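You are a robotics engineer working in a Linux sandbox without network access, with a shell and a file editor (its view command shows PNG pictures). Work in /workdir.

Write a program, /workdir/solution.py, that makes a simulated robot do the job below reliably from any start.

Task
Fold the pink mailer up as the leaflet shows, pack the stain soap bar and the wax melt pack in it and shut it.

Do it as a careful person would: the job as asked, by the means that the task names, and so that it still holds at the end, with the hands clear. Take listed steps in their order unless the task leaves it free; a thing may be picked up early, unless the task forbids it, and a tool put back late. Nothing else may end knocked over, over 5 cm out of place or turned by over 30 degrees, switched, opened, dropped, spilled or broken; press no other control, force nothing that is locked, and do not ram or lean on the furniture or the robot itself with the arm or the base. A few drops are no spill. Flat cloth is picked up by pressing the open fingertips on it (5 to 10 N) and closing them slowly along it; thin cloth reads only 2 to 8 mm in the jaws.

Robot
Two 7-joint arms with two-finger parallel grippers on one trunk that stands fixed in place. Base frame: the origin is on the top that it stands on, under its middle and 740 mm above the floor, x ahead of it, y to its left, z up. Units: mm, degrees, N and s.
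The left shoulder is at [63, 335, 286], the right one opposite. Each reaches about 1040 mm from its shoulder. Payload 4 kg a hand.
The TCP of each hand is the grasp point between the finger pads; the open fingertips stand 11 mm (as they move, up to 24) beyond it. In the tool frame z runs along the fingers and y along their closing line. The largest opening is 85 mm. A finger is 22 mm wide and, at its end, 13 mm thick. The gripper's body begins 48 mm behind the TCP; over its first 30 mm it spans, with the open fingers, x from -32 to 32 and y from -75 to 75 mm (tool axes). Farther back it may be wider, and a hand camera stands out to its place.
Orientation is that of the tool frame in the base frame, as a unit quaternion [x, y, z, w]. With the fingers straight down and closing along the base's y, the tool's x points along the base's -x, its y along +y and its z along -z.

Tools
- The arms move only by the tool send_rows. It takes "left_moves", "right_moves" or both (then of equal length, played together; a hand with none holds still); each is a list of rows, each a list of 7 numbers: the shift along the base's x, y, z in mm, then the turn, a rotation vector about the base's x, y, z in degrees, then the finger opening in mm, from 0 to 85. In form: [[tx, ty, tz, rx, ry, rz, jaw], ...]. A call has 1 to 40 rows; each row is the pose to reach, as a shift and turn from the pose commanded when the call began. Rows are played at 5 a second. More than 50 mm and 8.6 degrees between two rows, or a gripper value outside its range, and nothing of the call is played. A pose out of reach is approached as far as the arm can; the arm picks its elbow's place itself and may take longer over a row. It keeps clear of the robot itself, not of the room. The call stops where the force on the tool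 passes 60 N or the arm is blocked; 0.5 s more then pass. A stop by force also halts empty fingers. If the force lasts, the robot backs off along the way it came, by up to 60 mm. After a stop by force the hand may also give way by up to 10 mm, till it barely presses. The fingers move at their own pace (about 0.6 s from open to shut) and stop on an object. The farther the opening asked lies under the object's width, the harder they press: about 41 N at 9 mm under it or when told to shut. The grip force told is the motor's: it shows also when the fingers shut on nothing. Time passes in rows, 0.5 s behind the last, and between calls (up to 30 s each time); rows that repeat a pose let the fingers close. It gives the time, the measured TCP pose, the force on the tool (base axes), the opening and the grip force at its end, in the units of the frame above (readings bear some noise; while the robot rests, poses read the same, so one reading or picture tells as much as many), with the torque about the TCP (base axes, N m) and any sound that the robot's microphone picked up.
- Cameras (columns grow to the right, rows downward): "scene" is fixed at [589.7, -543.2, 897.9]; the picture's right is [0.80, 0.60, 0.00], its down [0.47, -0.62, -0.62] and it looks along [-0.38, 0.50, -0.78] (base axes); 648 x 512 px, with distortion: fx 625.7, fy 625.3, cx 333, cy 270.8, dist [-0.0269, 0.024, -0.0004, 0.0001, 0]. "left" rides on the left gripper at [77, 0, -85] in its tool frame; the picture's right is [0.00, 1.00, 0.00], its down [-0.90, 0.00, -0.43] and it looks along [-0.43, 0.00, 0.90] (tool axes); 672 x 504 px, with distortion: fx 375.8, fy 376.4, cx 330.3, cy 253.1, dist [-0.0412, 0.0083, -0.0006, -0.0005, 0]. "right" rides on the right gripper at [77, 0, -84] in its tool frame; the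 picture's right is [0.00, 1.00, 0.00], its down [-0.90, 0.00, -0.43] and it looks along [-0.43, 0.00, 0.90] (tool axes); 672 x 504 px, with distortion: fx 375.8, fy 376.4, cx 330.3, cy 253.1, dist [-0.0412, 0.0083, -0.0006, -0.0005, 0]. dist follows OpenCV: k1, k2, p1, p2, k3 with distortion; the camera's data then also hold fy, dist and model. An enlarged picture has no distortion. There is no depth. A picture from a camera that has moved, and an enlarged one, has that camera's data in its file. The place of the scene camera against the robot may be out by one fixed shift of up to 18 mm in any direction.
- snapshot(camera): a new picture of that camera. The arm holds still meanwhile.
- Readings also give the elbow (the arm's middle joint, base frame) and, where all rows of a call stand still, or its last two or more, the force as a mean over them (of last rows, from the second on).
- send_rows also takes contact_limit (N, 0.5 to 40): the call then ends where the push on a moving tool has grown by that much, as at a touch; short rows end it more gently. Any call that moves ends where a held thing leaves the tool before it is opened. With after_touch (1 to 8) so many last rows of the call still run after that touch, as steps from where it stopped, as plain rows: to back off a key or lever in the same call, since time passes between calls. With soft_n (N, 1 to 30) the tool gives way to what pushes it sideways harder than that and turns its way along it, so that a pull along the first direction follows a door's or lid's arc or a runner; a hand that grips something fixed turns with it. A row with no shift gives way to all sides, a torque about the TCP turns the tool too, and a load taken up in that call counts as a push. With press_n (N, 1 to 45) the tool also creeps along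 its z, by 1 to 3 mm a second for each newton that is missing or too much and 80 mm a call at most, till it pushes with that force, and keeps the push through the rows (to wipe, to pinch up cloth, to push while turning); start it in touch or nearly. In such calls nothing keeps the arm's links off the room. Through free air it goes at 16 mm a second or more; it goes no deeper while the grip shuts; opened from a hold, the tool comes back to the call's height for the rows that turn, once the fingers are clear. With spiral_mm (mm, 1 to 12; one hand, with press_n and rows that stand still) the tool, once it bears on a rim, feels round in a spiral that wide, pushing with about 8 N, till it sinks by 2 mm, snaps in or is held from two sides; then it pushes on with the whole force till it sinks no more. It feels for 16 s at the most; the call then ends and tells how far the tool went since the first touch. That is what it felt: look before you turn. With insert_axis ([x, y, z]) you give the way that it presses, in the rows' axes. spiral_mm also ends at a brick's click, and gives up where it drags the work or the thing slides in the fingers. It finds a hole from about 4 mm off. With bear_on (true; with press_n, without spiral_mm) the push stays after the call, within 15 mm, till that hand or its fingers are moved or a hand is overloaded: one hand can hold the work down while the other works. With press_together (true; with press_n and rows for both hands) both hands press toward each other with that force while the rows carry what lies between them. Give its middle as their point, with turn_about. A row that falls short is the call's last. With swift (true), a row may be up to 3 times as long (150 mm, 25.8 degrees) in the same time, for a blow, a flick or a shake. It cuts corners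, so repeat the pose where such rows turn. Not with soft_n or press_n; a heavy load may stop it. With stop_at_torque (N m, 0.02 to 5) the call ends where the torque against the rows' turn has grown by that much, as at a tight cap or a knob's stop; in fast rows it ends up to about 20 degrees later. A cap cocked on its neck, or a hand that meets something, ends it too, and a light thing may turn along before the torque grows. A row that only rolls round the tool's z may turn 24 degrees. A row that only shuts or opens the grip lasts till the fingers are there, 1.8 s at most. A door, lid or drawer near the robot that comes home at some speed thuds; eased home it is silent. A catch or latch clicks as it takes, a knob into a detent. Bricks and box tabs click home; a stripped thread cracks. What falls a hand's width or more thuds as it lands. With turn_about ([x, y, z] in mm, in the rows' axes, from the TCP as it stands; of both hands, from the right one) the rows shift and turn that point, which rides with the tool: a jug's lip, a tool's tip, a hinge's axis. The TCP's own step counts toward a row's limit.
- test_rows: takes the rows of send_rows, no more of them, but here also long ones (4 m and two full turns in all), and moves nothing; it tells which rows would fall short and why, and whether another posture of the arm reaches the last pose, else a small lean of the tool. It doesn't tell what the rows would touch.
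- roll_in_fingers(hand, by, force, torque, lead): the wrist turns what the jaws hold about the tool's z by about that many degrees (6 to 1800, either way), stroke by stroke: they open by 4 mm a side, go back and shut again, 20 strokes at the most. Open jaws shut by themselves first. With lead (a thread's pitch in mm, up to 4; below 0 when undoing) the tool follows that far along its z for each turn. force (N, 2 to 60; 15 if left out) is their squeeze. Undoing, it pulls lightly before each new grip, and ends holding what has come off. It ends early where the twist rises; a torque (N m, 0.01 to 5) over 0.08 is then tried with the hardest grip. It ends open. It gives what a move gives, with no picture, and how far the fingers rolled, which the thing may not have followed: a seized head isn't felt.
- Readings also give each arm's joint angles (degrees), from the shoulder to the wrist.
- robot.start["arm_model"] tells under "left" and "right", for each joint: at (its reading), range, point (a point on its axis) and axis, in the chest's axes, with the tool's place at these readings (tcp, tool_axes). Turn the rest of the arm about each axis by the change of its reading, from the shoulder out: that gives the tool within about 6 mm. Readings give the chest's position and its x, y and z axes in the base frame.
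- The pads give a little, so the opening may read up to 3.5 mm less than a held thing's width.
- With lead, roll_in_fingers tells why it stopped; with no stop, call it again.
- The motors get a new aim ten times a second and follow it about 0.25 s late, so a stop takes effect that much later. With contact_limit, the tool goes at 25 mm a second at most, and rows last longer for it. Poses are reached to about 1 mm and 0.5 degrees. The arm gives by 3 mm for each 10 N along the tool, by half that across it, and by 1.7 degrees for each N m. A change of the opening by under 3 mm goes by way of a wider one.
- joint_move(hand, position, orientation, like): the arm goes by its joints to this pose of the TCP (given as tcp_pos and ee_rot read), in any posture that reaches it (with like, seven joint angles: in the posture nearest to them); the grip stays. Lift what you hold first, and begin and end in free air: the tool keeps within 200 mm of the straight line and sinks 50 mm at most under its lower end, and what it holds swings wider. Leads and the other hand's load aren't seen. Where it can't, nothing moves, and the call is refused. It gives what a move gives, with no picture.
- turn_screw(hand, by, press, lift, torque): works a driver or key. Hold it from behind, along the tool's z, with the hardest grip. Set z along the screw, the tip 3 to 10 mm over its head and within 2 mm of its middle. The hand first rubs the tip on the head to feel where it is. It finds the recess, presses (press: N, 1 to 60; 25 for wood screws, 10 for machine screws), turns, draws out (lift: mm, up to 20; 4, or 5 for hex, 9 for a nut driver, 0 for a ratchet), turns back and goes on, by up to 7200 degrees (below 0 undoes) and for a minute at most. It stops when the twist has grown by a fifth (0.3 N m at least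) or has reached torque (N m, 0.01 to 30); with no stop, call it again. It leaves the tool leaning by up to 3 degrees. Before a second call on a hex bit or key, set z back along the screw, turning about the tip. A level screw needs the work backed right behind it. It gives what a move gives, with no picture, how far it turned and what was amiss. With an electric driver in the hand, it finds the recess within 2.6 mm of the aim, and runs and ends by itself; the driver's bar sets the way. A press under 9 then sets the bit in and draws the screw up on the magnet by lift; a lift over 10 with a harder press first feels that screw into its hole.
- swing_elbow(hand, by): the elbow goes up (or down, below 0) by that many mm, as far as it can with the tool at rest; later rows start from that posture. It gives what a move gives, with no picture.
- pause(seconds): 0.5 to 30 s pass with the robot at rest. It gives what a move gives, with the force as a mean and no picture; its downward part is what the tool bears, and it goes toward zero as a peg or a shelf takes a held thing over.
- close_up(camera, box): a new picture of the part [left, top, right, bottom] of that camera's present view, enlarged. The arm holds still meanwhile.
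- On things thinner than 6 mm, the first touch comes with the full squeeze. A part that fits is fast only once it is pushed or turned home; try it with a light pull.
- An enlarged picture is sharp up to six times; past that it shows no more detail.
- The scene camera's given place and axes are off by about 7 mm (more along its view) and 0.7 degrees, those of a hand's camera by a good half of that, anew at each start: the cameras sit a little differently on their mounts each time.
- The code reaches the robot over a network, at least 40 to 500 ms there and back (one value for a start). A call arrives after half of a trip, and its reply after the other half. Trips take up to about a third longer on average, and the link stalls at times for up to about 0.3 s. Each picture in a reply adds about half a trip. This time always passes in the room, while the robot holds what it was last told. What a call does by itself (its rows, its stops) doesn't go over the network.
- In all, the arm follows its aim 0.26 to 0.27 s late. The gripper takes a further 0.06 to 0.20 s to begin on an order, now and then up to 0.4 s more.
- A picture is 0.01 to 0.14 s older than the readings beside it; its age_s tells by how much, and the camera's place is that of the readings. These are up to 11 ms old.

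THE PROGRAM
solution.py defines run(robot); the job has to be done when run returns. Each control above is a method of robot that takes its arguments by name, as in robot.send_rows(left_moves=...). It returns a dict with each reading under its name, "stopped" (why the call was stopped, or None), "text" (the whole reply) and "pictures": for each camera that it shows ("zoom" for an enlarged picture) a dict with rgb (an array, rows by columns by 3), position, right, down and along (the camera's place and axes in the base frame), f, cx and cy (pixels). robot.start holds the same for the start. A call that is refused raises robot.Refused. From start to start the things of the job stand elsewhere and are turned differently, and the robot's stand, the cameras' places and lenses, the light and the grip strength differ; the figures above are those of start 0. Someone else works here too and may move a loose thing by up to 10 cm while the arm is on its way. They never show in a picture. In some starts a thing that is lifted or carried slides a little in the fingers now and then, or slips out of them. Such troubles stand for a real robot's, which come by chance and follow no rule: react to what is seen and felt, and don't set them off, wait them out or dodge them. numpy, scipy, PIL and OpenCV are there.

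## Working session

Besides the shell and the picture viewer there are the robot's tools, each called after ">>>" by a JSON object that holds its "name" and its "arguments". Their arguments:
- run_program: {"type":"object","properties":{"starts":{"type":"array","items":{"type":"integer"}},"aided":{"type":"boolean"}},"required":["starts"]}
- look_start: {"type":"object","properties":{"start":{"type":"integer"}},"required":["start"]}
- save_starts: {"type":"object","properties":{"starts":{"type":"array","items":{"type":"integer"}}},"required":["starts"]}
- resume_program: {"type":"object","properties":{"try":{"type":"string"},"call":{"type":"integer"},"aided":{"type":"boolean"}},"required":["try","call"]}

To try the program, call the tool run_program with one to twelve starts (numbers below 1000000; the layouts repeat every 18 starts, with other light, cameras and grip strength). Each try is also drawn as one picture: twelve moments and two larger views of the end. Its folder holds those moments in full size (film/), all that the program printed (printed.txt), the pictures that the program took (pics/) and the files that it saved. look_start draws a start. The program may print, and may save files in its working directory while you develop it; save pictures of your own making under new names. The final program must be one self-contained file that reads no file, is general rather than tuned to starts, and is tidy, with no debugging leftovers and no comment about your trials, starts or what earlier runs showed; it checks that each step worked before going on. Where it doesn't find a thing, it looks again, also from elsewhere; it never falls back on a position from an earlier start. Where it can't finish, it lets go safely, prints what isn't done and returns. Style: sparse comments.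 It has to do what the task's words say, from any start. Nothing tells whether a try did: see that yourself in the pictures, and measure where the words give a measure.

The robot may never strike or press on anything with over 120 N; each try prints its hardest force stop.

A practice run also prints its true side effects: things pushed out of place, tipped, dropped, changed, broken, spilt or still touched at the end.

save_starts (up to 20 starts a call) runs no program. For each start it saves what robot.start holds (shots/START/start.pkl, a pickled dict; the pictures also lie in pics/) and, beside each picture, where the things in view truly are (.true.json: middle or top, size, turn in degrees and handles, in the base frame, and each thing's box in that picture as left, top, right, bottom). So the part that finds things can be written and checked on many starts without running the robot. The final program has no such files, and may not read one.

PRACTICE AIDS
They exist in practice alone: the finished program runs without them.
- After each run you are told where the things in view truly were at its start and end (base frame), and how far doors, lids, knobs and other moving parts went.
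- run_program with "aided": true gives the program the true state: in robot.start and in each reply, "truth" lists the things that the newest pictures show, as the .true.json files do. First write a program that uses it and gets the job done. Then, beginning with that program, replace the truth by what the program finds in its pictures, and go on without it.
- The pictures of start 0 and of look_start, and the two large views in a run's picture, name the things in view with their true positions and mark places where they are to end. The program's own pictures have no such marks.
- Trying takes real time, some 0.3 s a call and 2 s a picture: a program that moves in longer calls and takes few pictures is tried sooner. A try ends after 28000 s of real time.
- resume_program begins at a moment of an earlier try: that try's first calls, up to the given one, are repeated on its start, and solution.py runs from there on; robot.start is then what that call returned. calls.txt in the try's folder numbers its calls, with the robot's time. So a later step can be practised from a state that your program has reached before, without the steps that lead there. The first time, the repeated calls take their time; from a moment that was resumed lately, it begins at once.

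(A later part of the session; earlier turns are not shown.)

View /tmp/inside_096.png

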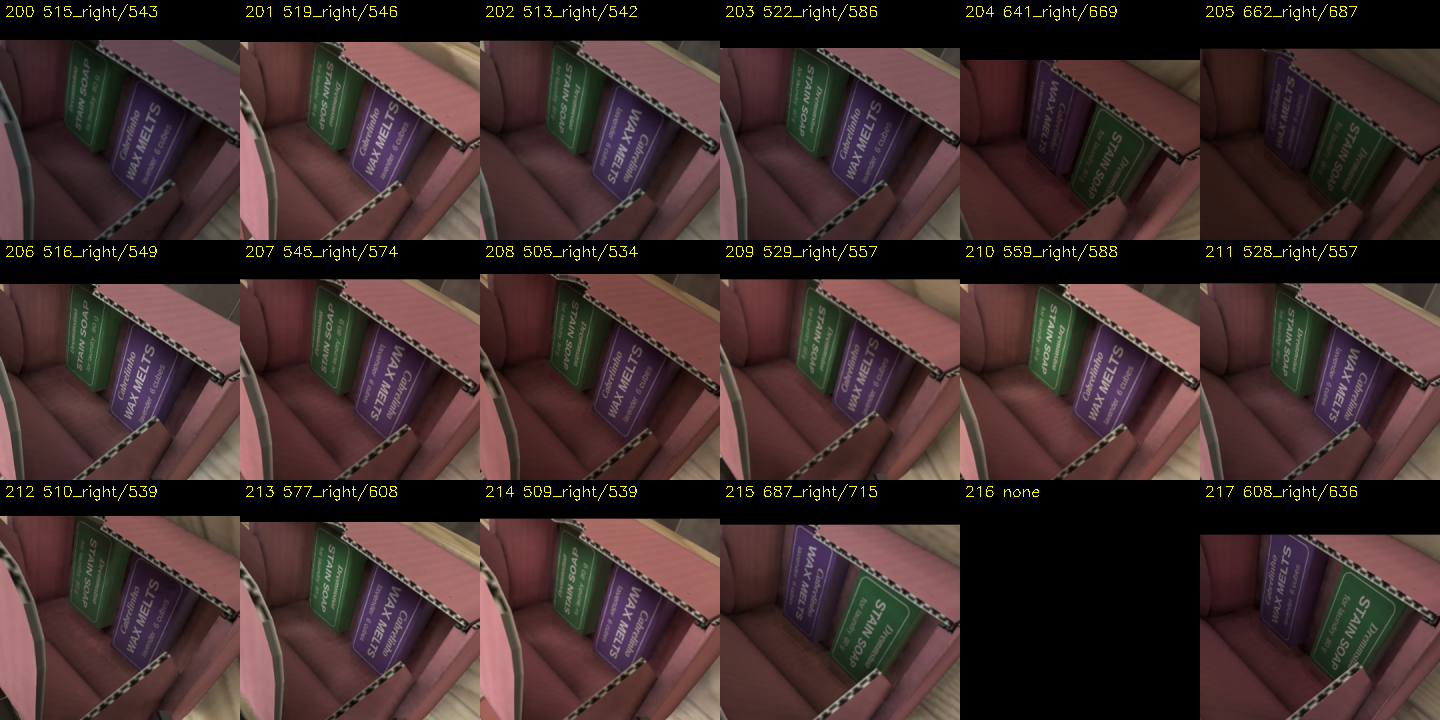

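```bash
cd /workdir && cat src/c_*.py
```

```text
# ---------------------------------------------------------------- planning

CELL, CORNER, CELLS = 12, np.array([-400, -1000, 0]), (125, 167, 70)
NOTHING = np.zeros((0, 3)), np.zeros(0)
LEAFLET_WIDTH, LEAFLET_HEIGHT, LEAFLET_SLOPE = 420, 268, 0.55
SILL_HEIGHT, SILL_DEPTH, CLUTTER_HEIGHT = 385, 68, 120


def squeeze(spare, wanted=20):
    """A cost that begins where less than wanted is to spare."""
    return np.maximum(wanted - spare, 0) ** 2


def wound(hand, path):
    """The cost of a path on which the wrist would roll past its stop."""
    return 5000 * (np.abs(np.diff(posture(hand, path)[..., 6])) > 290).sum(-1)


def counted(points):
    cells = np.int32(np.round((points - CORNER) / CELL))
    cells = cells[((cells >= 0) & (cells < CELLS)).all(1)]
    return np.bincount(np.ravel_multi_index(cells.T, CELLS), minlength=np.prod(CELLS)).reshape(CELLS)


def depth_in(mask):
    return np.float32(CELL * np.where(mask, ndimage.distance_transform_edt(mask) - 0.5, 0.5 - ndimage.distance_transform_edt(~mask)))


def hull(mask, outline=cv2.convexHull):
    return cv2.fillConvexPoly(np.zeros(mask.shape, np.uint8), np.int32(outline(np.int32(np.argwhere(mask)[:, ::-1]))), 1) > 0


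def without_specks(mask, least):
    pieces = ndimage.label(mask, np.ones([3] * mask.ndim))[0]
    return mask & (np.bincount(pieces.ravel())[pieces] >= least)


def leaflet_among(points):
    """Points all over the leaning leaflet, of which only the printed parts are among these."""
    def fullest(values, width):
        values = np.sort(values)
        counts = np.searchsorted(values, values + width) - np.arange(len(values))
        return counts.max(), values[counts.argmax()] + width / 2

    def seen(way):
        return Frame(0, 0, way).local(points) - np.outer(points[:, 2], (0, LEAFLET_SLOPE, 0))

    if len(points) < 100:
        return NOTHING[0]
    (_, depth), way = max((fullest(seen(way)[:, 1], 22), way) for way in range(360))
    u, v, z = seen(way).T
    on = np.abs(v - depth) < 11
    on &= np.abs(u - fullest(u[on], LEAFLET_WIDTH + CELL)[1]) < LEAFLET_WIDTH / 2 + CELL
    if on.sum() < 100 or z[on].std() < 30:
        return NOTHING[0]
    u, z = grid(np.arange(u[on].max() - LEAFLET_WIDTH, u[on].min() + LEAFLET_WIDTH, 4), range(0, LEAFLET_HEIGHT, 4)).T
    return Frame(0, 0, way).world(vec(u, depth + LEAFLET_SLOPE * z, z))


@cache
def stand_field():
    x, y, z = [np.float32(low + CELL * np.arange(n)) for low, n in zip(CORNER, CELLS)]
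    field = np.full(CELLS, np.float32(1e3))
    for a, b, c, radius in np.float32(np.c_[STAND]):
        field = np.minimum(field, np.sqrt((x[:, None, None] - a) ** 2 + (y[:, None] - b) ** 2 + (z - c) ** 2) - radius)
    # Flat card slides under the robot's feet.
    return np.where(z < 20, np.maximum(field, 14), field)


class Room:
    """Distances from the table's edge and from all that stands fixed. What was not seen to be free counts as taken."""

    def __init__(self, clouds, visited, loose=NOTHING):
        """clouds: the stereo points, each lot with its camera's place; visited: where the arms were; loose: the things of the job."""
        def cover(points, margin=0):
            mask = counted(points * [1, 1, 0])[..., 0] > 0
            return ndimage.distance_transform_edt(~mask) * CELL <= margin if mask.any() else mask

        points = np.concatenate([cloud for cloud, _ in clouds])
        floor = np.concatenate([(eye + (p - eye) * (eye[2] / (eye[2] - p[:, 2:])))[np.abs(p[:, 2] + 740) < 70] for p, eye in clouds])
        floor = without_specks(ndimage.binary_opening(cover(floor, 12), iterations=2), 70)
        table = ndimage.binary_opening(cover(points[np.abs(points[:, 2]) < 12]) & ~cover(loose[0], 15), iterations=2)
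        pieces = ndimage.label(ndimage.binary_dilation(table, iterations=4) | cover(loose[0], 15))[0]
        table = table & (pieces == np.bincount(pieces[table], minlength=1).argmax()) | cover(np.zeros((1, 3)), 45)
        self.edge = depth_in(hull(table))
        free = hull(table | floor | cover(loose[0], 40) | cover(visited[0], 90))

        solid = without_specks((counted(points[points[:, 2] > 30]) >= 3) & ~cover(loose[0], 30)[..., None], 6)
        solid |= counted(leaflet_among(CORNER + CELL * np.argwhere(solid & (self.edge > 20)[..., None]))) > 0
        # Something may stand on a corner of the table that was not seen.
        corners = hull(table, lambda cells: cv2.boxPoints(cv2.minAreaRect(cells))) & (self.edge < 0) & ~floor & ~cover(loose[0], 120)
        solid[..., CLUTTER_HEIGHT // CELL] |= ndimage.binary_opening(corners, iterations=2)
        solid = np.maximum.accumulate(solid[..., ::-1], -1)[..., ::-1]
        # A sill is too plain to show, so it is allowed for on every wall.
        free = depth_in(free)[..., None] > SILL_DEPTH * (CELL * np.arange(CELLS[2]) > SILL_HEIGHT)
        free |= cover(np.array(list(SHOULDER.values())), 110)[..., None]
        self.field = np.minimum(depth_in(free & ~solid) - 5, stand_field())

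    def clearance(self, body):
        cells = np.moveaxis((body[0] - CORNER) / CELL, -1, 0)
        return (ndimage.map_coordinates(self.field, cells, order=1, mode="nearest") - body[1]).min(-1)

    def support(self, points):
        """How far these points lie within the table's edge."""
        return ndimage.map_coordinates(self.edge, columns((points - CORNER) / CELL)[:2], order=1, mode="nearest")[..., 0]


def paced(poses_at, length):
    """The shares of a way that cut it into even rows."""
    t = np.linspace(0, 1, 41)
    p, R, _ = poses_at(t)
    effort = np.r_[0, np.cumsum(np.maximum(norm(np.diff(p, axis=0)) / length, norm(turn_of(R[1:] @ inverse(R[:-1]))) * 5.4 / length) + 1e-6)]
    return np.interp(np.linspace(0, effort[-1], int(effort[-1]) + 2), effort, t)


class Planner:
    """Finds places for the hands and the mailer, and ways between them, that keep clear of everything."""

    def __init__(self, arms, things):
        self.arms, self.things, self.mailer, self.room = arms, things, things[0], None

    def clearance(self, hand, pose, avoid):
        centres, radii = arm_balls(hand, reachable(hand, pose))
        body = centres[..., :-3, :], radii[:-3]
        return np.minimum.reduce([self.room.clearance(body), gap(body, avoid), gap_above(SHOULDER[OTHER[hand]], body)])

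    def spare(self, hand, pose, avoid=NOTHING):
        return np.minimum(leeway(hand, pose), self.clearance(hand, pose, avoid))

    def other_arm(self, hand, margin=8):
        centres, radii = self.arms.body(OTHER[hand])
        return centres, radii + margin

    def standing(self, *ignored):
        centres, radii = joined(NOTHING, *[thing.balls() for thing in self.things if thing not in ignored])
        return centres[centres[:, 2] > 8], radii[centres[:, 2] > 8]

    def route(self, hand, goal, height, avoid, load=None):
        """Up to this height or more, round the shoulder with the wrist rolling the way its range allows, and down; and whether that is free."""
        def parts(pose, q):
            (heading, lean), w, rolled = heading_and_lean(pose[1]), wrist(hand, pose)[:2], -SIGN[hand] * (q[6] + q[4] * cos(q[5]))
            return w, lean, rolled + wrap(heading - bearing(w) - rolled)

        start = self.arms.aim[hand]
        (w0, lean0, roll0), (w1, lean1, roll1) = parts(start, self.arms.joints(hand)), parts(goal, posture(hand, goal))

        def poses(detours, t):
            rise, out_bow, way_bow, out_wave, way_wave, lean_x, lean_y = columns(detours)
            bow, wave = sin(180 * t), sin(360 * t)
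            z = np.maximum(start[0][2], height + np.abs(rise)) * (1 - t) + np.maximum(goal[0][2], height + np.abs(rise)) * t
            lean = [a + (b - a) * t + more / 6 * bow for a, b, more in zip(lean0, lean1, (lean_x, lean_y))]
            along = HAND * orient(0, lean)[..., 2]
            nearest = np.sqrt(np.maximum(NEAREST ** 2 - (z - along[..., 2] - SHOULDER[hand][2]) ** 2, 0))
            out = np.maximum(norm(w0) * (1 - t) + norm(w1) * t + out_bow * bow + out_wave * wave, nearest)
            way = bearing(w0) * (1 - t) + bearing(w1) * t + (way_bow * bow + way_wave * wave) / 7
            p = (SHOULDER[hand] + along) * [1, 1, 0] + vec(out * cos(way), out * sin(way), z)
            return p, orient(way + roll0 + (roll1 - roll0) * t, lean), goal[2]

        def spare(detours, samples=20):
            """What is to spare along the way, and the same less a berth that widens with the distance from its ends."""
            path = poses(detours, np.linspace(0, 1, samples))
            reach, clear = leeway(hand, path), self.clearance(hand, path, avoid)
            if load:
                body = path[0][..., None, :] + held @ inverse(path[1]), np.full(3, 32.0)
                reach, clear = np.minimum(reach, self.room.support(path[0]) - 15), np.minimum(clear, gap(body, avoid))
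            berth = np.minimum(np.minimum(*[norm((path[0] - end[0])[..., :2]) for end in (start, goal)]) / 4, 18)
            return np.minimum(reach, clear), np.minimum(reach, clear - berth)

        def cost(detours):
            free, wide = spare(detours)
            return (squeeze(wide) + 10 * squeeze(free, 4)).mean(-1) + (detours ** 2).sum(-1) / 400

        lengthwise = start[1][:, 0] * [1, 1, 0] / norm(start[1][:2, 0]) @ start[1]
        held, detour = tip_depth(50) * UP + np.outer((-28, 0, 28), lengthwise), np.zeros(7)
        ends = spare(detour)[0][[0, -1]]
        wished, needed = np.minimum(np.linspace(*ends, 20) + 20 * sin(np.linspace(0, 180, 20)), 10) - 2, min(*ends, 0)
        for which, wanted, far in ((1, wished, 160), (0, needed, 280)):
            if (spare(detour)[which] < wanted).any():
                sides = np.array([-1, -0.45, 0, 0.45, 1]) * far
                detour = search(cost, [detour, *grid(sides[2:], sides, sides, *[[0]] * 4)], np.full(7, far / 4), 9, 40)[0]
        path = poses(detour, paced(lambda t: poses(detour, t), 44))
        top = unstacked(reachable(hand, path))
        return [opened(top[0], start[2]), *top[1:], goal], spare(detour, 70)[0].min() > needed - 9

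    def cleared_route(self, hand, goal, height, avoid, load, margin):
        """A route that the other hand has left. If that one is hemmed in, this one first draws back to its own side."""
        for hemmed_in in (False, True):
            if hemmed_in:
                self.make_way(hand, self.other_arm(hand), wanted=np.inf, outwards=[3])
            path, free = self.route(hand, goal, height, avoid, load)
            require(free, f"there was no free way for the {hand} hand")
            with suppress(Failed):
                self.make_way(OTHER[hand], thinned(arm_balls(hand, stacked(path))), wanted=16 + margin)
                return path
        raise Failed("the arms were in each other's way")

    def travel(self, hand, goal, height, load=None, avoid=None, alone=False):
        """alone: the other hand is idle and makes way. Where the robot finds its arms too close, a lower and wider way is tried."""
        avoid = self.standing(load) if avoid is None else avoid
        self.unflip(hand, avoid)
        for height, margin in ((height, 8), (min(height, 60), 25)):
            if alone:
                path = self.cleared_route(hand, goal, height, avoid, load, margin)
            else:
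                path, free = self.route(hand, goal, height, joined(avoid, self.other_arm(hand, margin)), load)
                free = free or self.spare(hand, stacked(path[:-1]), joined(avoid, self.other_arm(hand, 0))).min() > -3
                require(free, f"there was no free way for the {hand} hand")
            trouble = self.go({hand: path}, 46, avoid, carrying=bool(load))
            if trouble != "out of reach":
                break
        require(not trouble, f"the {hand} hand did not get to its place ({trouble})")

    def go(self, paths, step=25.0, avoid=None, **options):
        """Plays the paths, tending the elbows, and dodges where the robot is in its own way. avoid is given in free air only."""
        rows, dodges = self.arms.rows(paths, step), 0
        while any(rows.values()):
            count = min(self.safe_rows(hand, r, avoid) for hand, r in rows.items())
            trouble = self.arms.go({hand: r[:count] for hand, r in rows.items()}, step + 1, **options)
            later = {hand: r[count:] for hand, r in rows.items()}
            if trouble:
                if not self.arms.barred or dodges == 2:
                    return trouble
                dodges += 1
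                later = {hand: self.dodged(hand, r + later[hand]) for hand, r in self.arms.barred.items()}
                for hand in HANDS:
                    if norm(self.arms.force(hand)) < 12:
                        self.raise_elbow(hand)
            rows = self.arms.rows(later, step + 1)
        return None

    def safe_rows(self, hand, rows, avoid):
        """How many of these rows can be played before the elbow has to be raised; if that is at once, it is done first."""
        def spare(q):
            centres, radii = arm_balls(hand, poses, elbow_at(hand, q))
            arm = centres[:, -13:-3], radii[-13:-3]
            return np.minimum(self.room.clearance(arm), gap(arm, self.arms.body(OTHER[hand])))

        def count():
            q = drifted(hand, self.arms.joints(hand), rows)
            astray = (np.abs(q[:, 2]) > 24) & (avoid is not None)
            return np.argmax([*(astray | (spare(q) < wanted)), True])

        poses = stacked(rows)
        wanted = np.minimum(spare(posture(hand, poses)) - 6, 14)
        if safe := count():
            return safe
        self.raise_elbow(hand, avoid)
        return max(count(), 3)

    def dodged(self, hand, rows):
        """These rows, leaning away from the part of the robot that this arm is nearest to."""
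        (own, sizes), (centres, radii) = self.arms.body(hand), joined(STAND, self.arms.body(OTHER[hand]))
        offsets = own[6:-8, None] - centres
        away = offsets.reshape(-1, 3)[(norm(offsets) - sizes[6:-8, None] - radii).argmin()]
        return [reachable(hand, leaning(pose, away, 20)) for pose in rows]

    def raise_elbow(self, hand, avoid=None):
        """Takes the arm back to its upright posture: by its joints where the hand is free to swerve, else with the hand at rest."""
        now, upright = self.arms.joints(hand), posture(hand, self.arms.aim[hand])
        if avoid is not None and abs(now[2]) > 6:
            swerve = pose_at(hand, np.linspace(now, upright, 9), self.arms.aim[hand][2])
            if swerve[0][:, 2].min() > 60 and self.spare(hand, swerve, joined(avoid, self.other_arm(hand))).min() > 6:
                self.arms.take_posture(hand, upright)
        if norm(elbow_at(hand, self.arms.joints(hand)) - elbow_at(hand, upright)) > 40:
            with suppress(self.arms.robot.Refused):
                self.arms.call("swing_elbow", hand=hand, by=300)

    def unflip(self, hand, avoid):
        """A wrist that has come to bend backward is turned round, with the hand in line with the forearm."""
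        (p, R, jaw), q = self.arms.aim[hand], self.arms.joints(hand)
        if q[5] < 0 and abs(q[4]) > 90:
            above, way = p + max(150 - p[2], 0) * UP, bearing(wrist(hand, (p, R)))
            poses = np.tile(above, (14, 1)), orient(heading_and_lean(R)[0], np.outer((-cos(way), -sin(way)), range(0, 70, 5))), jaw
            costs = posture(hand, poses)[:, 5] ** 2 + 5 * squeeze(self.spare(hand, poses, joined(avoid, self.other_arm(hand))), 12)
            pose = unstacked(poses)[costs.argmin()]
            require(not self.arms.go({hand: [(above, R, jaw), pose]}), f"the {hand} wrist could not be turned round")
            self.arms.take_posture(hand, posture(hand, pose))

    def free_pose(self, hand, wish, avoid):
        """An upright pose in free air that keeps wish(x, y, z, heading, roll) low, and its cost."""
        def parts(points):
            way, out, z, roll = np.transpose(points)
            return SHOULDER[hand][0] + out * cos(way), SHOULDER[hand][1] + out * sin(way), z, way + roll, roll

        def cost(points):
            pose = tip(*parts(points)[:4])
            return (3 * squeeze(self.spare(hand, pose, avoid), 35) + 20 * squeeze(posture(hand, pose)[:, 1], 12)
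                    + 3 * squeeze(points[:, 2], 150) + wish(*parts(points)))

        starts = grid(range(-120, 121, 20), range(290, 660, 60), (160, 240, 320), (-105, 0, 105))
        best, least = search(cost, starts, (10, 30, 30, 30))
        return tip(*parts(best)[:4]), least

    def make_way(self, hand, body, avoid=None, height=150, wanted=24, outwards=(0.3, 1, 3)):
        """Takes this hand away if it is near this body."""
        def wish(x, y, z, heading, roll):
            return norm(vec(x, y, z) - p) + np.abs(wrap(heading - bearing(R[:, 0]))) - outward * SIGN[hand] * y

        if gap(self.arms.body(hand), body) < wanted:
            (p, R, _), avoid, other = self.arms.aim[hand], self.standing() if avoid is None else avoid, self.other_arm(hand)
            if self.spare(hand, (np.r_[p[:2], max(p[2], height)], R, 0), other) < 0:
                height = 60
            for outward in outwards:
                goal = self.free_pose(hand, wish, joined(body, self.standing(), other))[0]
                if self.route(hand, goal, height, joined(avoid, other))[1]:
                    break
            self.travel(hand, goal, height, avoid=avoid)

    def crowding(self, places, card, rests, avoid=NOTHING):
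        """The cost of card in this shape at these places; rests are its points that must be over the table."""
        frames = Frame(*columns(places))
        body = frames.world(card[0]), card[1] - 5
        return (squeeze(np.minimum(self.room.clearance(body), gap(body, avoid)))
                + squeeze(self.room.support(frames.world(vec(*np.transpose(rests), 0))).min(-1), 35))

    def strain(self, places, hand, poses, hold):
        """The cost of this hand's going through these poses while the other is at hold, with the mailer at these places."""
        frames = Frame(*columns(places))
        poses = {hand: frames.place(stacked(poses), SIGN[hand]), OTHER[hand]: frames.place(hold, -SIGN[hand])}
        arms = [(centres[..., 8:-2:2, :], radii[8:-2:2]) for centres, radii in (arm_balls(h, poses[h]) for h in HANDS)]
        crossed = squeeze((poses["left"][0] - poses["right"][0])[..., 1], -70)
        return (sum(squeeze(self.spare(h, poses[h])) for h in HANDS) + squeeze(between(*arms)) + crossed).max(-1) + wound(hand, poses[hand])

    def slide(self, hand, grip, start, goal, card, avoid):
        """A way for the mailer from place to place in this grip, given in its frame, and its cost."""
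        def places(detours, t):
            way = np.r_[goal[:2] - start[:2], wrap(goal[2] - start[2])] + detours[..., None, :1] * [0, 0, 360]
            bends = detours[..., None, 1:4] * sin(180 * t)[:, None] + detours[..., None, 4:] * sin(360 * t)[:, None]
            return start + way * t[:, None] + bends * [1, 1, 0.3]

        def poses(path):
            return Frame(*columns(path)[..., 0]).place(grip, SIGN[hand])

        def cost(detours):
            path = places(detours, np.linspace(0, 1, 18))
            costs = self.crowding(path, card, [(0, 65)], avoid) + squeeze(self.spare(hand, poses(path)))
            return costs.mean(-1) + costs.max(-1) / 2 + wound(hand, poses(path)) + norm(np.diff(path, axis=-2) * [1, 1, 3]).sum(-1) / 8

        rounds = {0, -np.sign(wrap(goal[2] - start[2])) * (abs(wrap(goal[2] - start[2])) > 90)}
        detour, least = search(cost, grid(rounds, *[(-130, 0, 130)] * 3, *[[0]] * 3), [0] + [50] * 6, 10, 24)
        return places(detour, paced(lambda t: poses(places(detour, t)), 24)), least
```

```bash
cd /workdir && cat src/a_*.py
```

```text
"""Folds the pink mailer, packs the soap bar and the wax melts in it and shuts it."""
import re
from contextlib import suppress
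from functools import cache
from itertools import product

import cv2
import numpy as np
from scipy import ndimage
from scipy.spatial import cKDTree
from scipy.spatial.transform import Rotation

HANDS = ("left", "right")
SIGN, OTHER = {"left": 1, "right": -1}, {"left": "right", "right": "left"}
SHOULDER = {h: np.array([62.0, 332.0 * SIGN[h], 286.0]) for h in HANDS}
UPPER_ARM, FOREARM, HAND = 420.8, 314.4, 309.5
NEAREST, FARTHEST = 245, 710
UP = np.array([0.0, 0.0, 1.0])


class Failed(Exception):
    pass


def require(condition, otherwise):
    if not condition:
        raise Failed(otherwise)


# ---------------------------------------------------------------- geometry
# A pose is (position, rotation, opening). Most functions also take arrays of them.

def wrap(a):
    return (a + 180.0) % 360.0 - 180.0


def cos(a):
    return np.cos(np.radians(a))


def sin(a):
    return np.sin(np.radians(a))


def acos(x):
    return np.degrees(np.arccos(np.clip(x, -1, 1)))


def norm(v):
    return np.linalg.norm(v, axis=-1)


def vec(*parts):
    return np.stack(np.broadcast_arrays(*parts), -1).astype(float)


def bearing(v):
    v = np.asarray(v)
    return np.degrees(np.arctan2(v[..., 1], v[..., 0]))


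def apply(R, v):
    return np.einsum("...ij,...j->...i", R, v)


def inverse(R):
    return np.swapaxes(R, -1, -2)


def turn(vector):
    v = np.radians(vector)
    K, half_turns = np.cross(np.eye(3), v[..., None, :]), norm(v)[..., None, None] / np.pi
    return np.eye(3) + np.sinc(half_turns) * K + np.sinc(half_turns / 2) ** 2 / 2 * K @ K


def turn_of(matrix):
    return Rotation.from_matrix(matrix).as_rotvec(degrees=True)


def rotz(a):
    return turn(vec(0, 0, a))


def tip_depth(jaw):
    """How far the fingertips stand beyond the TCP at this opening."""
    return 11 + 0.942 * (np.sqrt(57.15 ** 2 - (jaw / 2 - 5) ** 2) - 43.13)


def orient(heading, lean=(0, 0)):
    """A hand pointing down, its camera toward heading, its wrist leaning by lean (degrees along x and y)."""
    return turn(vec(-lean[1], lean[0], 0)) @ rotz(heading) @ np.diag([1.0, -1.0, -1.0])


def heading_and_lean(R):
    up = -R[:, 2]
    lean = up[:2] * acos(up[2]) / max(norm(up[:2]), 1e-9)
    return -bearing(orient(0, lean).T @ R[:, 0]), lean


def tip(x, y, z, heading=-90, lean=(0, 0), jaw=0, shift=(0, 0)):
    """The pose that puts the middle between the fingertips, or the spot shift away from it, at this point."""
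    spot = apply(turn(vec(-lean[1], lean[0], 0)), vec(*shift, -tip_depth(jaw)))
    p, R = np.broadcast_arrays((vec(x, y, z) - spot)[..., None], orient(heading, lean))
    return p[..., 0], R, jaw


def raised(pose, by):
    return pose[0] + vec(0, 0, by), pose[1], pose[2]


def opened(pose, jaw):
    return pose[0], pose[1], jaw


def swung(pose, point, vector):
    R = turn(vector)
    return point + apply(R, pose[0] - point), R @ pose[1], pose[2]


def stacked(poses):
    return tuple(np.array(part, float) for part in zip(*poses))


def unstacked(poses):
    return list(zip(poses[0], poses[1], np.broadcast_to(poses[2], len(poses[0]))))


def columns(points):
    """The coordinates of many points one by one, each with a further axis to spread along."""
    return np.moveaxis(np.asarray(points, float), -1, 0)[..., None]


def grid(*ranges):
    return np.array(list(product(*ranges)), float)


def search(cost, starts, spread, rounds=12, count=60, tries=1):
    """A point where cost, which takes many points at once, is low, and its cost. It sets out from the best of the starts."""
    def descend(best, least):
        for scale in np.geomspace(1, 0.08, rounds):
            steps = scale * np.asarray(spread) * chance.normal(size=(count, len(best))) * (chance.random((count, len(best))) < share)
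            steps = np.cumsum(steps[np.argsort(cost(best + steps))[:4]], 0)
            costs = cost(best + steps)
            if costs.min() < least:
                best, least = best + steps[costs.argmin()], costs.min()
        return best, least

    chance, starts = np.random.default_rng(0), np.atleast_2d(starts).astype(float)
    share = max(0.3, 2 / max(np.count_nonzero(spread), 1))
    firsts = np.concatenate([cost(starts[k:k + 200]) for k in range(0, len(starts), 200)])
    return min((descend(starts[k], firsts[k]) for k in firsts.argsort()[:tries]), key=lambda found: found[1])


class Frame:
    """A place on the table. For the mailer u runs along its floor and v toward its lid."""

    def __init__(self, x, y, yaw):
        self.origin, self.yaw, self.axes = vec(x, y, 0), yaw, rotz(yaw)

    def world(self, points):
        return apply(self.axes, points) + self.origin

    def local(self, points):
        return apply(inverse(self.axes), points - self.origin)

    def place(self, pose, side=1):
        """A pose given in this frame, in the base frame; side -1 mirrors it from +u to -u."""
        return self.world(pose[0] * [side, 1, 1]), self.axes * [side, 1, 1] @ pose[1] * [1, side, 1], pose[2]

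    def seen_from(self, pose, side=1):
        return self.local(pose[0]) * [side, 1, 1], inverse(self.axes * [side, 1, 1]) @ pose[1] * [1, side, 1], pose[2]


# ---------------------------------------------------------------- the robot's body
# Bodies are covered with balls: (centres, radii).

def wrist(hand, pose):
    return pose[0] - HAND * pose[1][..., 2] - SHOULDER[hand]


def posture(hand, pose):
    """The joint angles of this pose with the elbow straight up."""
    def corner(a, b, c):
        return acos((a * a + b * b - c * c) / (2 * a * b))

    w, s = wrist(hand, pose), SIGN[hand]
    q2, q4 = acos(w[..., 2] / norm(w)) - corner(UPPER_ARM, norm(w), FOREARM), 180 - corner(UPPER_ARM, FOREARM, norm(w))
    M = inverse(rotz(bearing(w)) @ turn(vec(0, q2 + q4, 0))) @ pose[1]
    way = np.where(M[..., 0, 2] > -np.abs(M[..., 1, 2]), 1, -1)
    q5, q6 = bearing(way[..., None] * M[..., 2]), way * acos(M[..., 2, 2])
    q7 = bearing(-apply(inverse(rotz(q5) @ turn(vec(0, q6, 0))), M[..., 0]))
    return vec(-s * bearing(w), q2, 0, q4, s * q5, q6, s * q7)


def pose_at(hand, q, jaw):
    p, R = SHOULDER[hand], np.eye(3)
    for length, roll, bend in ((UPPER_ARM, -q[..., 0], q[..., 1]), (FOREARM, q[..., 2], q[..., 3]), (HAND, q[..., 4], q[..., 5])):
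        R = R @ rotz(SIGN[hand] * roll) @ turn(vec(0, bend, 0))
        p = p + length * R[..., 2]
    return p, R @ rotz(180 + SIGN[hand] * q[..., 6]), jaw


def drifted(hand, q, poses):
    """The joint angles along these poses. The robot turns its joints as little as it can, which lets the elbow drift aside."""
    joints = []
    for p, R, _ in poses:
        for _ in range(2):
            places, axes, _ = pose_at(hand, q + np.eye(8, 7, -1) / 10, 0)
            errors = np.c_[p - places, turn_of(R @ inverse(axes))]
            q = q + np.clip(np.linalg.lstsq(10 * (errors[0] - errors[1:]).T, errors[0], 1e-4)[0], -20, 20)
        joints.append(q)
    return np.array(joints)


def rod(a, b, radius, count):
    a, b = np.asarray(a, float)[..., None, :], np.asarray(b, float)[..., None, :]
    return a + (b - a) * np.linspace(0, 1, count)[:, None], np.full(count, float(radius))


def joined(*bodies):
    return np.concatenate([body[0] for body in bodies], -2), np.concatenate([body[1] for body in bodies])


def hand_balls(pose):
    p, R, jaw = pose
    depth = tip_depth(jaw)
    balls = [(0, s * y, z, r) for s in (1, -1)
             for y, z, r in ((jaw / 2 + 6, depth - 10, 13), (jaw / 2 + 12, depth - 38, 20), (jaw / 6 + 42, -60, 26))]
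    balls += [(0, 0, -85, 48), (-45, 0, -96, 28), (77, 0, -87, 28), (63, 25, -137, 28), (63, -25, -137, 28)]
    balls += [(0, 0, z, 48) for z in (-140, -195, -250, -310)]
    centres = np.stack(np.broadcast_arrays(*[vec(*ball[:3]) for ball in balls]), -2)
    return p[..., None, :] + centres @ inverse(R), np.array([ball[3] for ball in balls], float)


def elbow_at(hand, q):
    way, bend = -SIGN[hand] * q[..., 0], q[..., 1]
    return SHOULDER[hand] + UPPER_ARM * vec(sin(bend) * cos(way), sin(bend) * sin(way), cos(bend))


def arm_balls(hand, pose, elbow=None):
    """The hand and its arm, the shoulder last."""
    elbow = elbow_at(hand, posture(hand, pose)) if elbow is None else elbow
    return joined(hand_balls(pose), rod(SHOULDER[hand] + wrist(hand, pose), elbow, 48, 6), rod(elbow, SHOULDER[hand], 50, 8))


STAND = joined(rod((-8, -12, 70), (-180, 5, 800), 22, 26), rod((0, 0, 10), (0, 0, 40), 55, 2), rod((35, -15, 90), (-85, -15, 90), 32, 5),
               *[rod(SHOULDER[h] * [1, 1, low], SHOULDER[h], radius, 8) for h in HANDS for low, radius in ((0, 50), (0.8, 62))])


def gap(a, b):
    """The least distance between each of the bodies a and the body b."""
    points, least = np.float32(a[0]).reshape(-1, 3), np.full(a[0].shape[:-1], 1e3)
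    for radius in np.unique(b[1]):
        distance = cKDTree(b[0][b[1] == radius]).query(points, distance_upper_bound=radius + 120)[0]
        least = np.minimum(least, distance.reshape(least.shape) - radius)
    return (least - a[1]).min(-1)


def gap_above(shoulder, body):
    """The least distance from the space above a shoulder, which its upper arm cannot leave."""
    offsets = body[0] - shoulder
    return (norm(offsets - np.clip(offsets[..., 2:], 0, 220) * UP) - 55 - body[1]).min(-1)


def between(a, b):
    """The least distance between the bodies a and b, pair by pair."""
    return (norm(a[0][..., None, :] - b[0][..., None, :, :]) - a[1][:, None] - b[1]).min((-1, -2))


def thinned(body, spacing=18):
    """One body made of all the balls of many, without those that nearly coincide."""
    centres, radii = body[0].reshape(-1, 3), np.broadcast_to(body[1], body[0].shape[:-1]).ravel()
    keep = np.unique(np.c_[centres / np.maximum(spacing, radii * 0.6)[:, None], radii].round(), axis=0, return_index=True)[1]
    return centres[keep], radii[keep]


def leaning(pose, way, distance):
    """The pose, leaning by up to five degrees about its fingertips so that the wrist goes this far this way."""
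    along = pose[1][..., 2]
    axis = np.cross(way / norm(way)[..., None], along) + 1e-9
    angle = np.clip(np.degrees(distance / (HAND + 20) / norm(axis)), -5, 5)
    return swung(pose, pose[0] + along * tip_depth(np.asarray(pose[2]))[..., None], axis * (angle / norm(axis))[..., None])


def reachable(hand, pose):
    w = wrist(hand, pose)
    return leaning(pose, w, np.clip(norm(w), NEAREST, FARTHEST) - norm(w))


def leeway(hand, pose):
    """Roughly how many mm this pose lies within what the arm can reach."""
    d, q = norm(wrist(hand, pose)), np.abs(posture(hand, pose))
    d = np.minimum(d - NEAREST, FARTHEST - d)
    return np.minimum.reduce([13 + d / 2, 13 + 3 * d, 2 * (160 - q[..., 0]), 2 * (172 - q[..., 6]), 3 * (116 - q[..., 5])])


# ---------------------------------------------------------------- moving

class Arms:
    """Moves of the two hands through poses in the base frame."""

    def __init__(self, robot):
        self.robot, self.state = robot, robot.start
        self.aim = {h: opened(self.pose(h), float(round(self.pose(h)[2]))) for h in HANDS}
        self.heard, self.barred = "", {}

    def call(self, name, **args):
        reply = getattr(self.robot, name)(**args)
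        if "left_tcp_pos" in reply:
            self.state = reply
        self.heard += " ".join(re.findall(r"heard:.*", reply["text"]))
        return reply

    def clicked(self):
        return "click" in self.heard

    def pose(self, hand):
        R = Rotation.from_quat(self.state[hand + "_ee_rot"]).as_matrix()
        return np.array(self.state[hand + "_tcp_pos"], float), R, float(np.clip(self.state[hand + "_grip_width"], 0, 85))

    def force(self, hand):
        return np.array(self.state.get(hand + "_mean force", self.state[hand + "_wrist_force"]), float)

    def rows(self, paths, step, rest=0):
        rows = {}
        for hand, poses in paths.items():
            rows[hand], (p0, R0, _) = [], self.aim[hand]
            for p1, R1, jaw in poses:
                twist = turn_of(R1 @ R0.T)
                n = int(np.ceil(max(norm(p1 - p0) / step, norm(twist) / 8.4, 1) - 1e-6))
                rows[hand] += [(p0 + (p1 - p0) * k / n, turn(twist * k / n) @ R0, jaw) for k in range(1, n + 1)]
                p0, R0 = p1, R1
        count = max(map(len, rows.values())) + rest
        return {h: r + r[-1:] * (count - len(r)) for h, r in rows.items()}

    def relative(self, hand, rows):
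        p0, R0, _ = self.aim[hand]
        return [[*map(float, p - p0), *map(float, turn_of(R @ R0.T)), float(jaw)] for p, R, jaw in rows]

    def go(self, paths, step=25.0, rest=0, carrying=False, **options):
        """Plays the paths (hand: poses); gives why they were cut short, or None. Rows left where an arm met the robot are kept as barred."""
        rows, restarts, self.barred = self.rows(paths, step, rest), 0, {}
        while any(rows.values()):
            reply = self.call("send_rows", **{h + "_moves": self.relative(h, r[:40]) for h, r in rows.items()}, **options)
            short = [float(x) for pair in re.findall(r"short by ([\d.]+) mm and ([\d.]+) deg", reply["text"]) for x in pair]
            met = re.search(r"row (\d+): the arm would meet", reply["text"])
            trouble = reply["stopped"] or ("out of reach" if met or max(short, default=0) > 5 else None)
            for h, r in rows.items():
                astray = norm(self.force(h)) < 3 and norm(self.pose(h)[0] - r[:40][-1][0]) > 7
                unsure = trouble or astray or "press_n" in options or h + " hand out of reach" in reply["text"]
                self.aim[h] = opened(self.pose(h), r[:40][-1][2]) if unsure else r[:40][-1]
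            if reply["stopped"]:
                self.aim = {h: opened(self.pose(h), self.aim[h][2]) for h in HANDS}
            row = re.search(r"stopped in row (\d+)", reply["text"])
            if not trouble:
                rows = self.rows({h: r[40:] for h, r in rows.items()}, step + 1)
            elif row and "left the tool" in reply["text"] and not carrying and restarts < 6:
                # Card that springs away from a finger is reported as a lost hold.
                rows, restarts = self.rows({h: r[int(row[1]) - 1:] for h, r in rows.items()}, step + 1), restarts + 1
            else:
                if met and not reply["stopped"]:
                    self.barred = {h: r[int(met[1]) - 1:] for h, r in rows.items()}
                return trouble
        return None

    def body(self, hand):
        return arm_balls(hand, self.pose(hand), np.array(self.state[hand + "_elbow"], float))

    def joints(self, hand):
        return np.array(self.state[hand + "_joint angles"], float)

    def take_posture(self, hand, joints):
        p, R, _ = self.aim[hand]
        with suppress(self.robot.Refused):
            reply = self.call("joint_move", hand=hand, position=p.tolist(), orientation=Rotation.from_matrix(R).as_quat().tolist(), like=joints.tolist())
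            require(not reply["stopped"], f"the {hand} arm was stopped")
```

```bash
cd /workdir && cat /tmp/t1.py; echo ------; cat dev/fake.py | head -90; echo ------; cat b.sh; cat dev/sub.py; wc src/*
```

```text
import sys
src = open('/workdir/dev/fake.py').read().split("R = Fake(n)")[0]
sys.argv = ['x', '1', '/workdir/runs/095_start163/room.pkl']
exec(src)
R = Fake(n); job = Job(R); job.survey()
g = job.goods[0]
w0 = job.watch
def watch(hands, spot, height, roll=None):
    try: w0(hands, spot, height, roll)
    except Failed as e: print('  failed', e); raise
    out = []
    for h in HANDS:
        p, Rm, _ = job.arms.aim[h]; c = p + Rm @ [77, 0, -85]
        d = (np.array([150, -495, 19]) - c) @ Rm
        x, y, z = d[1], d @ [-0.9, 0, -0.43], d @ [-0.43, 0, 0.9]
        out.append((h[0], p.round().tolist(), round(330 + 376 * x / z), round(253 + 376 * y / z)))
    print(spot.round(), roll, out)
job.watch = watch; job.find = lambda *a, **k: False
try: job.seek(g)
except Failed as e: print(e)
------
"""Dry run: a robot that follows its rows exactly, with the looks stubbed. usage: fake.py LAYOUT [room.pkl]"""
import sys, os, pickle, json, glob, copy
n = int(sys.argv[1]); os.makedirs(f'/tmp/fake/{n}', exist_ok=True); os.chdir(f'/tmp/fake/{n}')
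__name__ = '__main__'
exec(open('/workdir/solution.py').read())
class Fake:
    class Refused(Exception): pass
    def __init__(s, n):
        s.start = pickle.load(open(f'/workdir/shots/{n}/start.pkl', 'rb')); s.T = {}
        for f in glob.glob(f'/workdir/shots/{n}/pics/*.true.json'):
            d = json.load(open(f)); s.T.update({t['name']: t for t in (d if isinstance(d, list) else d.get('things', d))})
        s.s = dict(s.start); s.n = 0
    def reply(s):
        s.s['stopped'] = None; s.s['text'] = 'heard: click'; return copy.copy(s.s)
    def send_rows(s, **kw):
        s.n += 1; P = {}; EL = {h: [s.s[h + '_elbow']] * 40 for h in HANDS}
        for h in HANDS:
            rows = kw.get(h + '_moves'); p, R, j = J.arms.aim[h]
            if not rows: P[h] = [(p, R, j)] * 40; continue
            assert len(rows) <= 40
            a = np.array([[0] * 7] + rows); assert (np.linalg.norm(np.diff(a[:, :3], axis=0), axis=1) <= 50).all(); assert 0 <= a[:, 6].min() and a[:, 6].max() <= 85
            P[h] = [(p + r[:3], turn(r[3:6]) @ R, r[6]) for r in a[1:]]
            p, R, j = P[h][-1]
            s.s[h + '_tcp_pos'], s.s[h + '_ee_rot'], s.s[h + '_grip_width'] = p, Rotation.from_matrix(R).as_quat(), max(j, 3)
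            qs = drifted(h, np.array(s.s[h + '_joint angles'], float), P[h]); EL[h] = elbow_at(h, qs); s.s[h + '_joint angles'] = qs[-1]; s.s[h + '_elbow'] = EL[h][-1]
            Q = stacked(P[h]); d = norm(wrist(h, Q)); q7 = posture(h, Q)[:, 6]; c, r = arm_balls(h, Q, EL[h]); cl = J.planner.room.clearance((c[:, :-3], r[:-3])).min()
            if d.min() < 241 or d.max() > 716 or np.abs(q7).max() > 172 or cl < 0: print(f'  {s.n} {h[0]} d {d.min():.0f}..{d.max():.0f} q7 {np.abs(q7).max():.0f} room {cl:.0f}', who())
        m = min(gap(arm_balls('left', a, c), arm_balls('right', b, d)) for a, b, c, d in zip(P['left'], P['right'], EL['left'], EL['right']))
        if m < -3: print(' ', s.n, 'gap', round(m), who())
        s.s['clock'] += 0.5 + 0.2 * max(len(kw.get(h + '_moves') or []) for h in HANDS)
        return s.reply()
    def joint_move(s, hand, **k): s.s[hand + '_joint angles'] = q = posture(hand, J.arms.aim[hand]); s.s[hand + '_elbow'] = elbow_at(hand, q); s.jm += 1; return s.reply()
    def swing_elbow(s, hand, by): s.sw += 1; s.jm -= 1; return s.joint_move(hand)
    jm = sw = 0
    def pause(s, seconds): return s.reply()
def who(): return [f.name for f in traceback.extract_stack() if f.name not in ('go', 'call', 'send_rows', 'who', 'move', 'logged', 'fold', 'steps', 'run', '<module>', 'handle')][-3:]
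class Ten(np.ndarray):
    def __matmul__(s, o): return 10.0
Hand.force = property(lambda s: np.array([0, 0, 10.]).view(Ten)); Hand.carries = lambda s: True
def survey(s):
    global J; J = s
    if len(sys.argv) > 2:
        room = Room.__new__(Room); room.edge, f, states, aim = pickle.load(open(sys.argv[2], 'rb')); room.field = np.minimum(np.float32(f), stand_field())
        new = '/tmp/rooms/' + sys.argv[2].split('/')[-2] + '.clouds'
        if os.path.exists(new): room = Room(*pickle.load(open(new, 'rb')))
        for t, st in zip(s.planner.things, states): t.state = st
        for h in HANDS: s.arms.aim[h] = aim[h]; R.s.update({h + '_tcp_pos': aim[h][0], h + '_ee_rot': Rotation.from_matrix(aim[h][1]).as_quat(), h + '_joint angles': posture(h, aim[h]), h + '_elbow': elbow_at(h, posture(h, aim[h]))}); s.arms.state = R.reply()
    else:
        for t in s.planner.things: t.state[:3] = *R.T[t.name]['centre'][:2], R.T[t.name]['yaw']
        k = {1: 1, 17: 1, 7: 7, 6: 6, 11: 14, 14: 14}.get(n)
        if k: room = pickle.load(open(f'/tmp/room{k}.pkl', 'rb'))[0]
        else:
            tb = grid(range(-100, 336 if n in (8, 12) else 376, 6), range(-700, 700, 6), [0]); fl = grid(range(200, 1500, 12), range(-1500, 1500, 12), [-740])
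            room = Room([(tb, UP), (fl, np.array([400, 0, 740.]))], joined(*map(s.arms.body, HANDS)), joined(*[t.balls() for t in s.planner.things]))
    s.planner.room = room
def look(s, folds=()): s.mailer.state = s.mailer.per_panel(dict(folds), s.mailer.state)
Job.survey, Job.look, Job.picture, Job.find = survey, look, lambda s, c: None, lambda *a, **k: True
_say = Dbg.say
def say(s, *a):
    _say(s, *a)
    if a[0] in ('PLAN cpu', 'LETGO', 'FAILED', 'CRASH'): print(*a)
Dbg.say = say
_park = Job.park
def park(s, g): a = g.state[:3].round(); _park(s, g); print('  park', g.colour, a, g.state[:3].round())
Job.park = park
_pc = Job.plan_carry
_slide = Planner.slide
def slide(s, *a): p, c = _slide(s, *a); SL.append(round(c)); return p, c
def pc(s, *a):
    global SL; SL = []; r = _pc(s, *a)
    if min(SL) > 250: print('  carry', np.round(a[1]), r[1].name, r[2], SL)
    return r
Planner.slide, Job.plan_carry = slide, pc
R = Fake(n); print('==== layout', n); run(R); print('  joint moves', R.jm, 'swings', R.sw)
------
#!/bin/bash
cd /workdir; for f in "$@"; do cat src/${f}_*.py; echo; echo; done > solution.py; python3 -m py_compile solution.py
import os; os.chdir('/workdir')
def sub(p, a, b, n=1):
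    s=open(p).read(); assert s.count(a)>=1, (p,a); assert n==0 or s.count(a)==n, (p,a,s.count(a)); open(p,'w').write(s.replace(a,b))
A,B,C,D,E,W=['src/'+f for f in ('a_core.py','b_see.py','c_plan.py','d_fold.py','e_job.py','w_dbg.py')]
   376   1990  15111 src/a_core.py
   275   1967  16421 src/b_see.py
   341   2337  19690 src/c_plan.py
   402   2730  19929 src/d_fold.py
   650   3442  34771 src/e_job.py
   150   1159  10044 src/w_dbg.py
  2194  13625 115966 total
```

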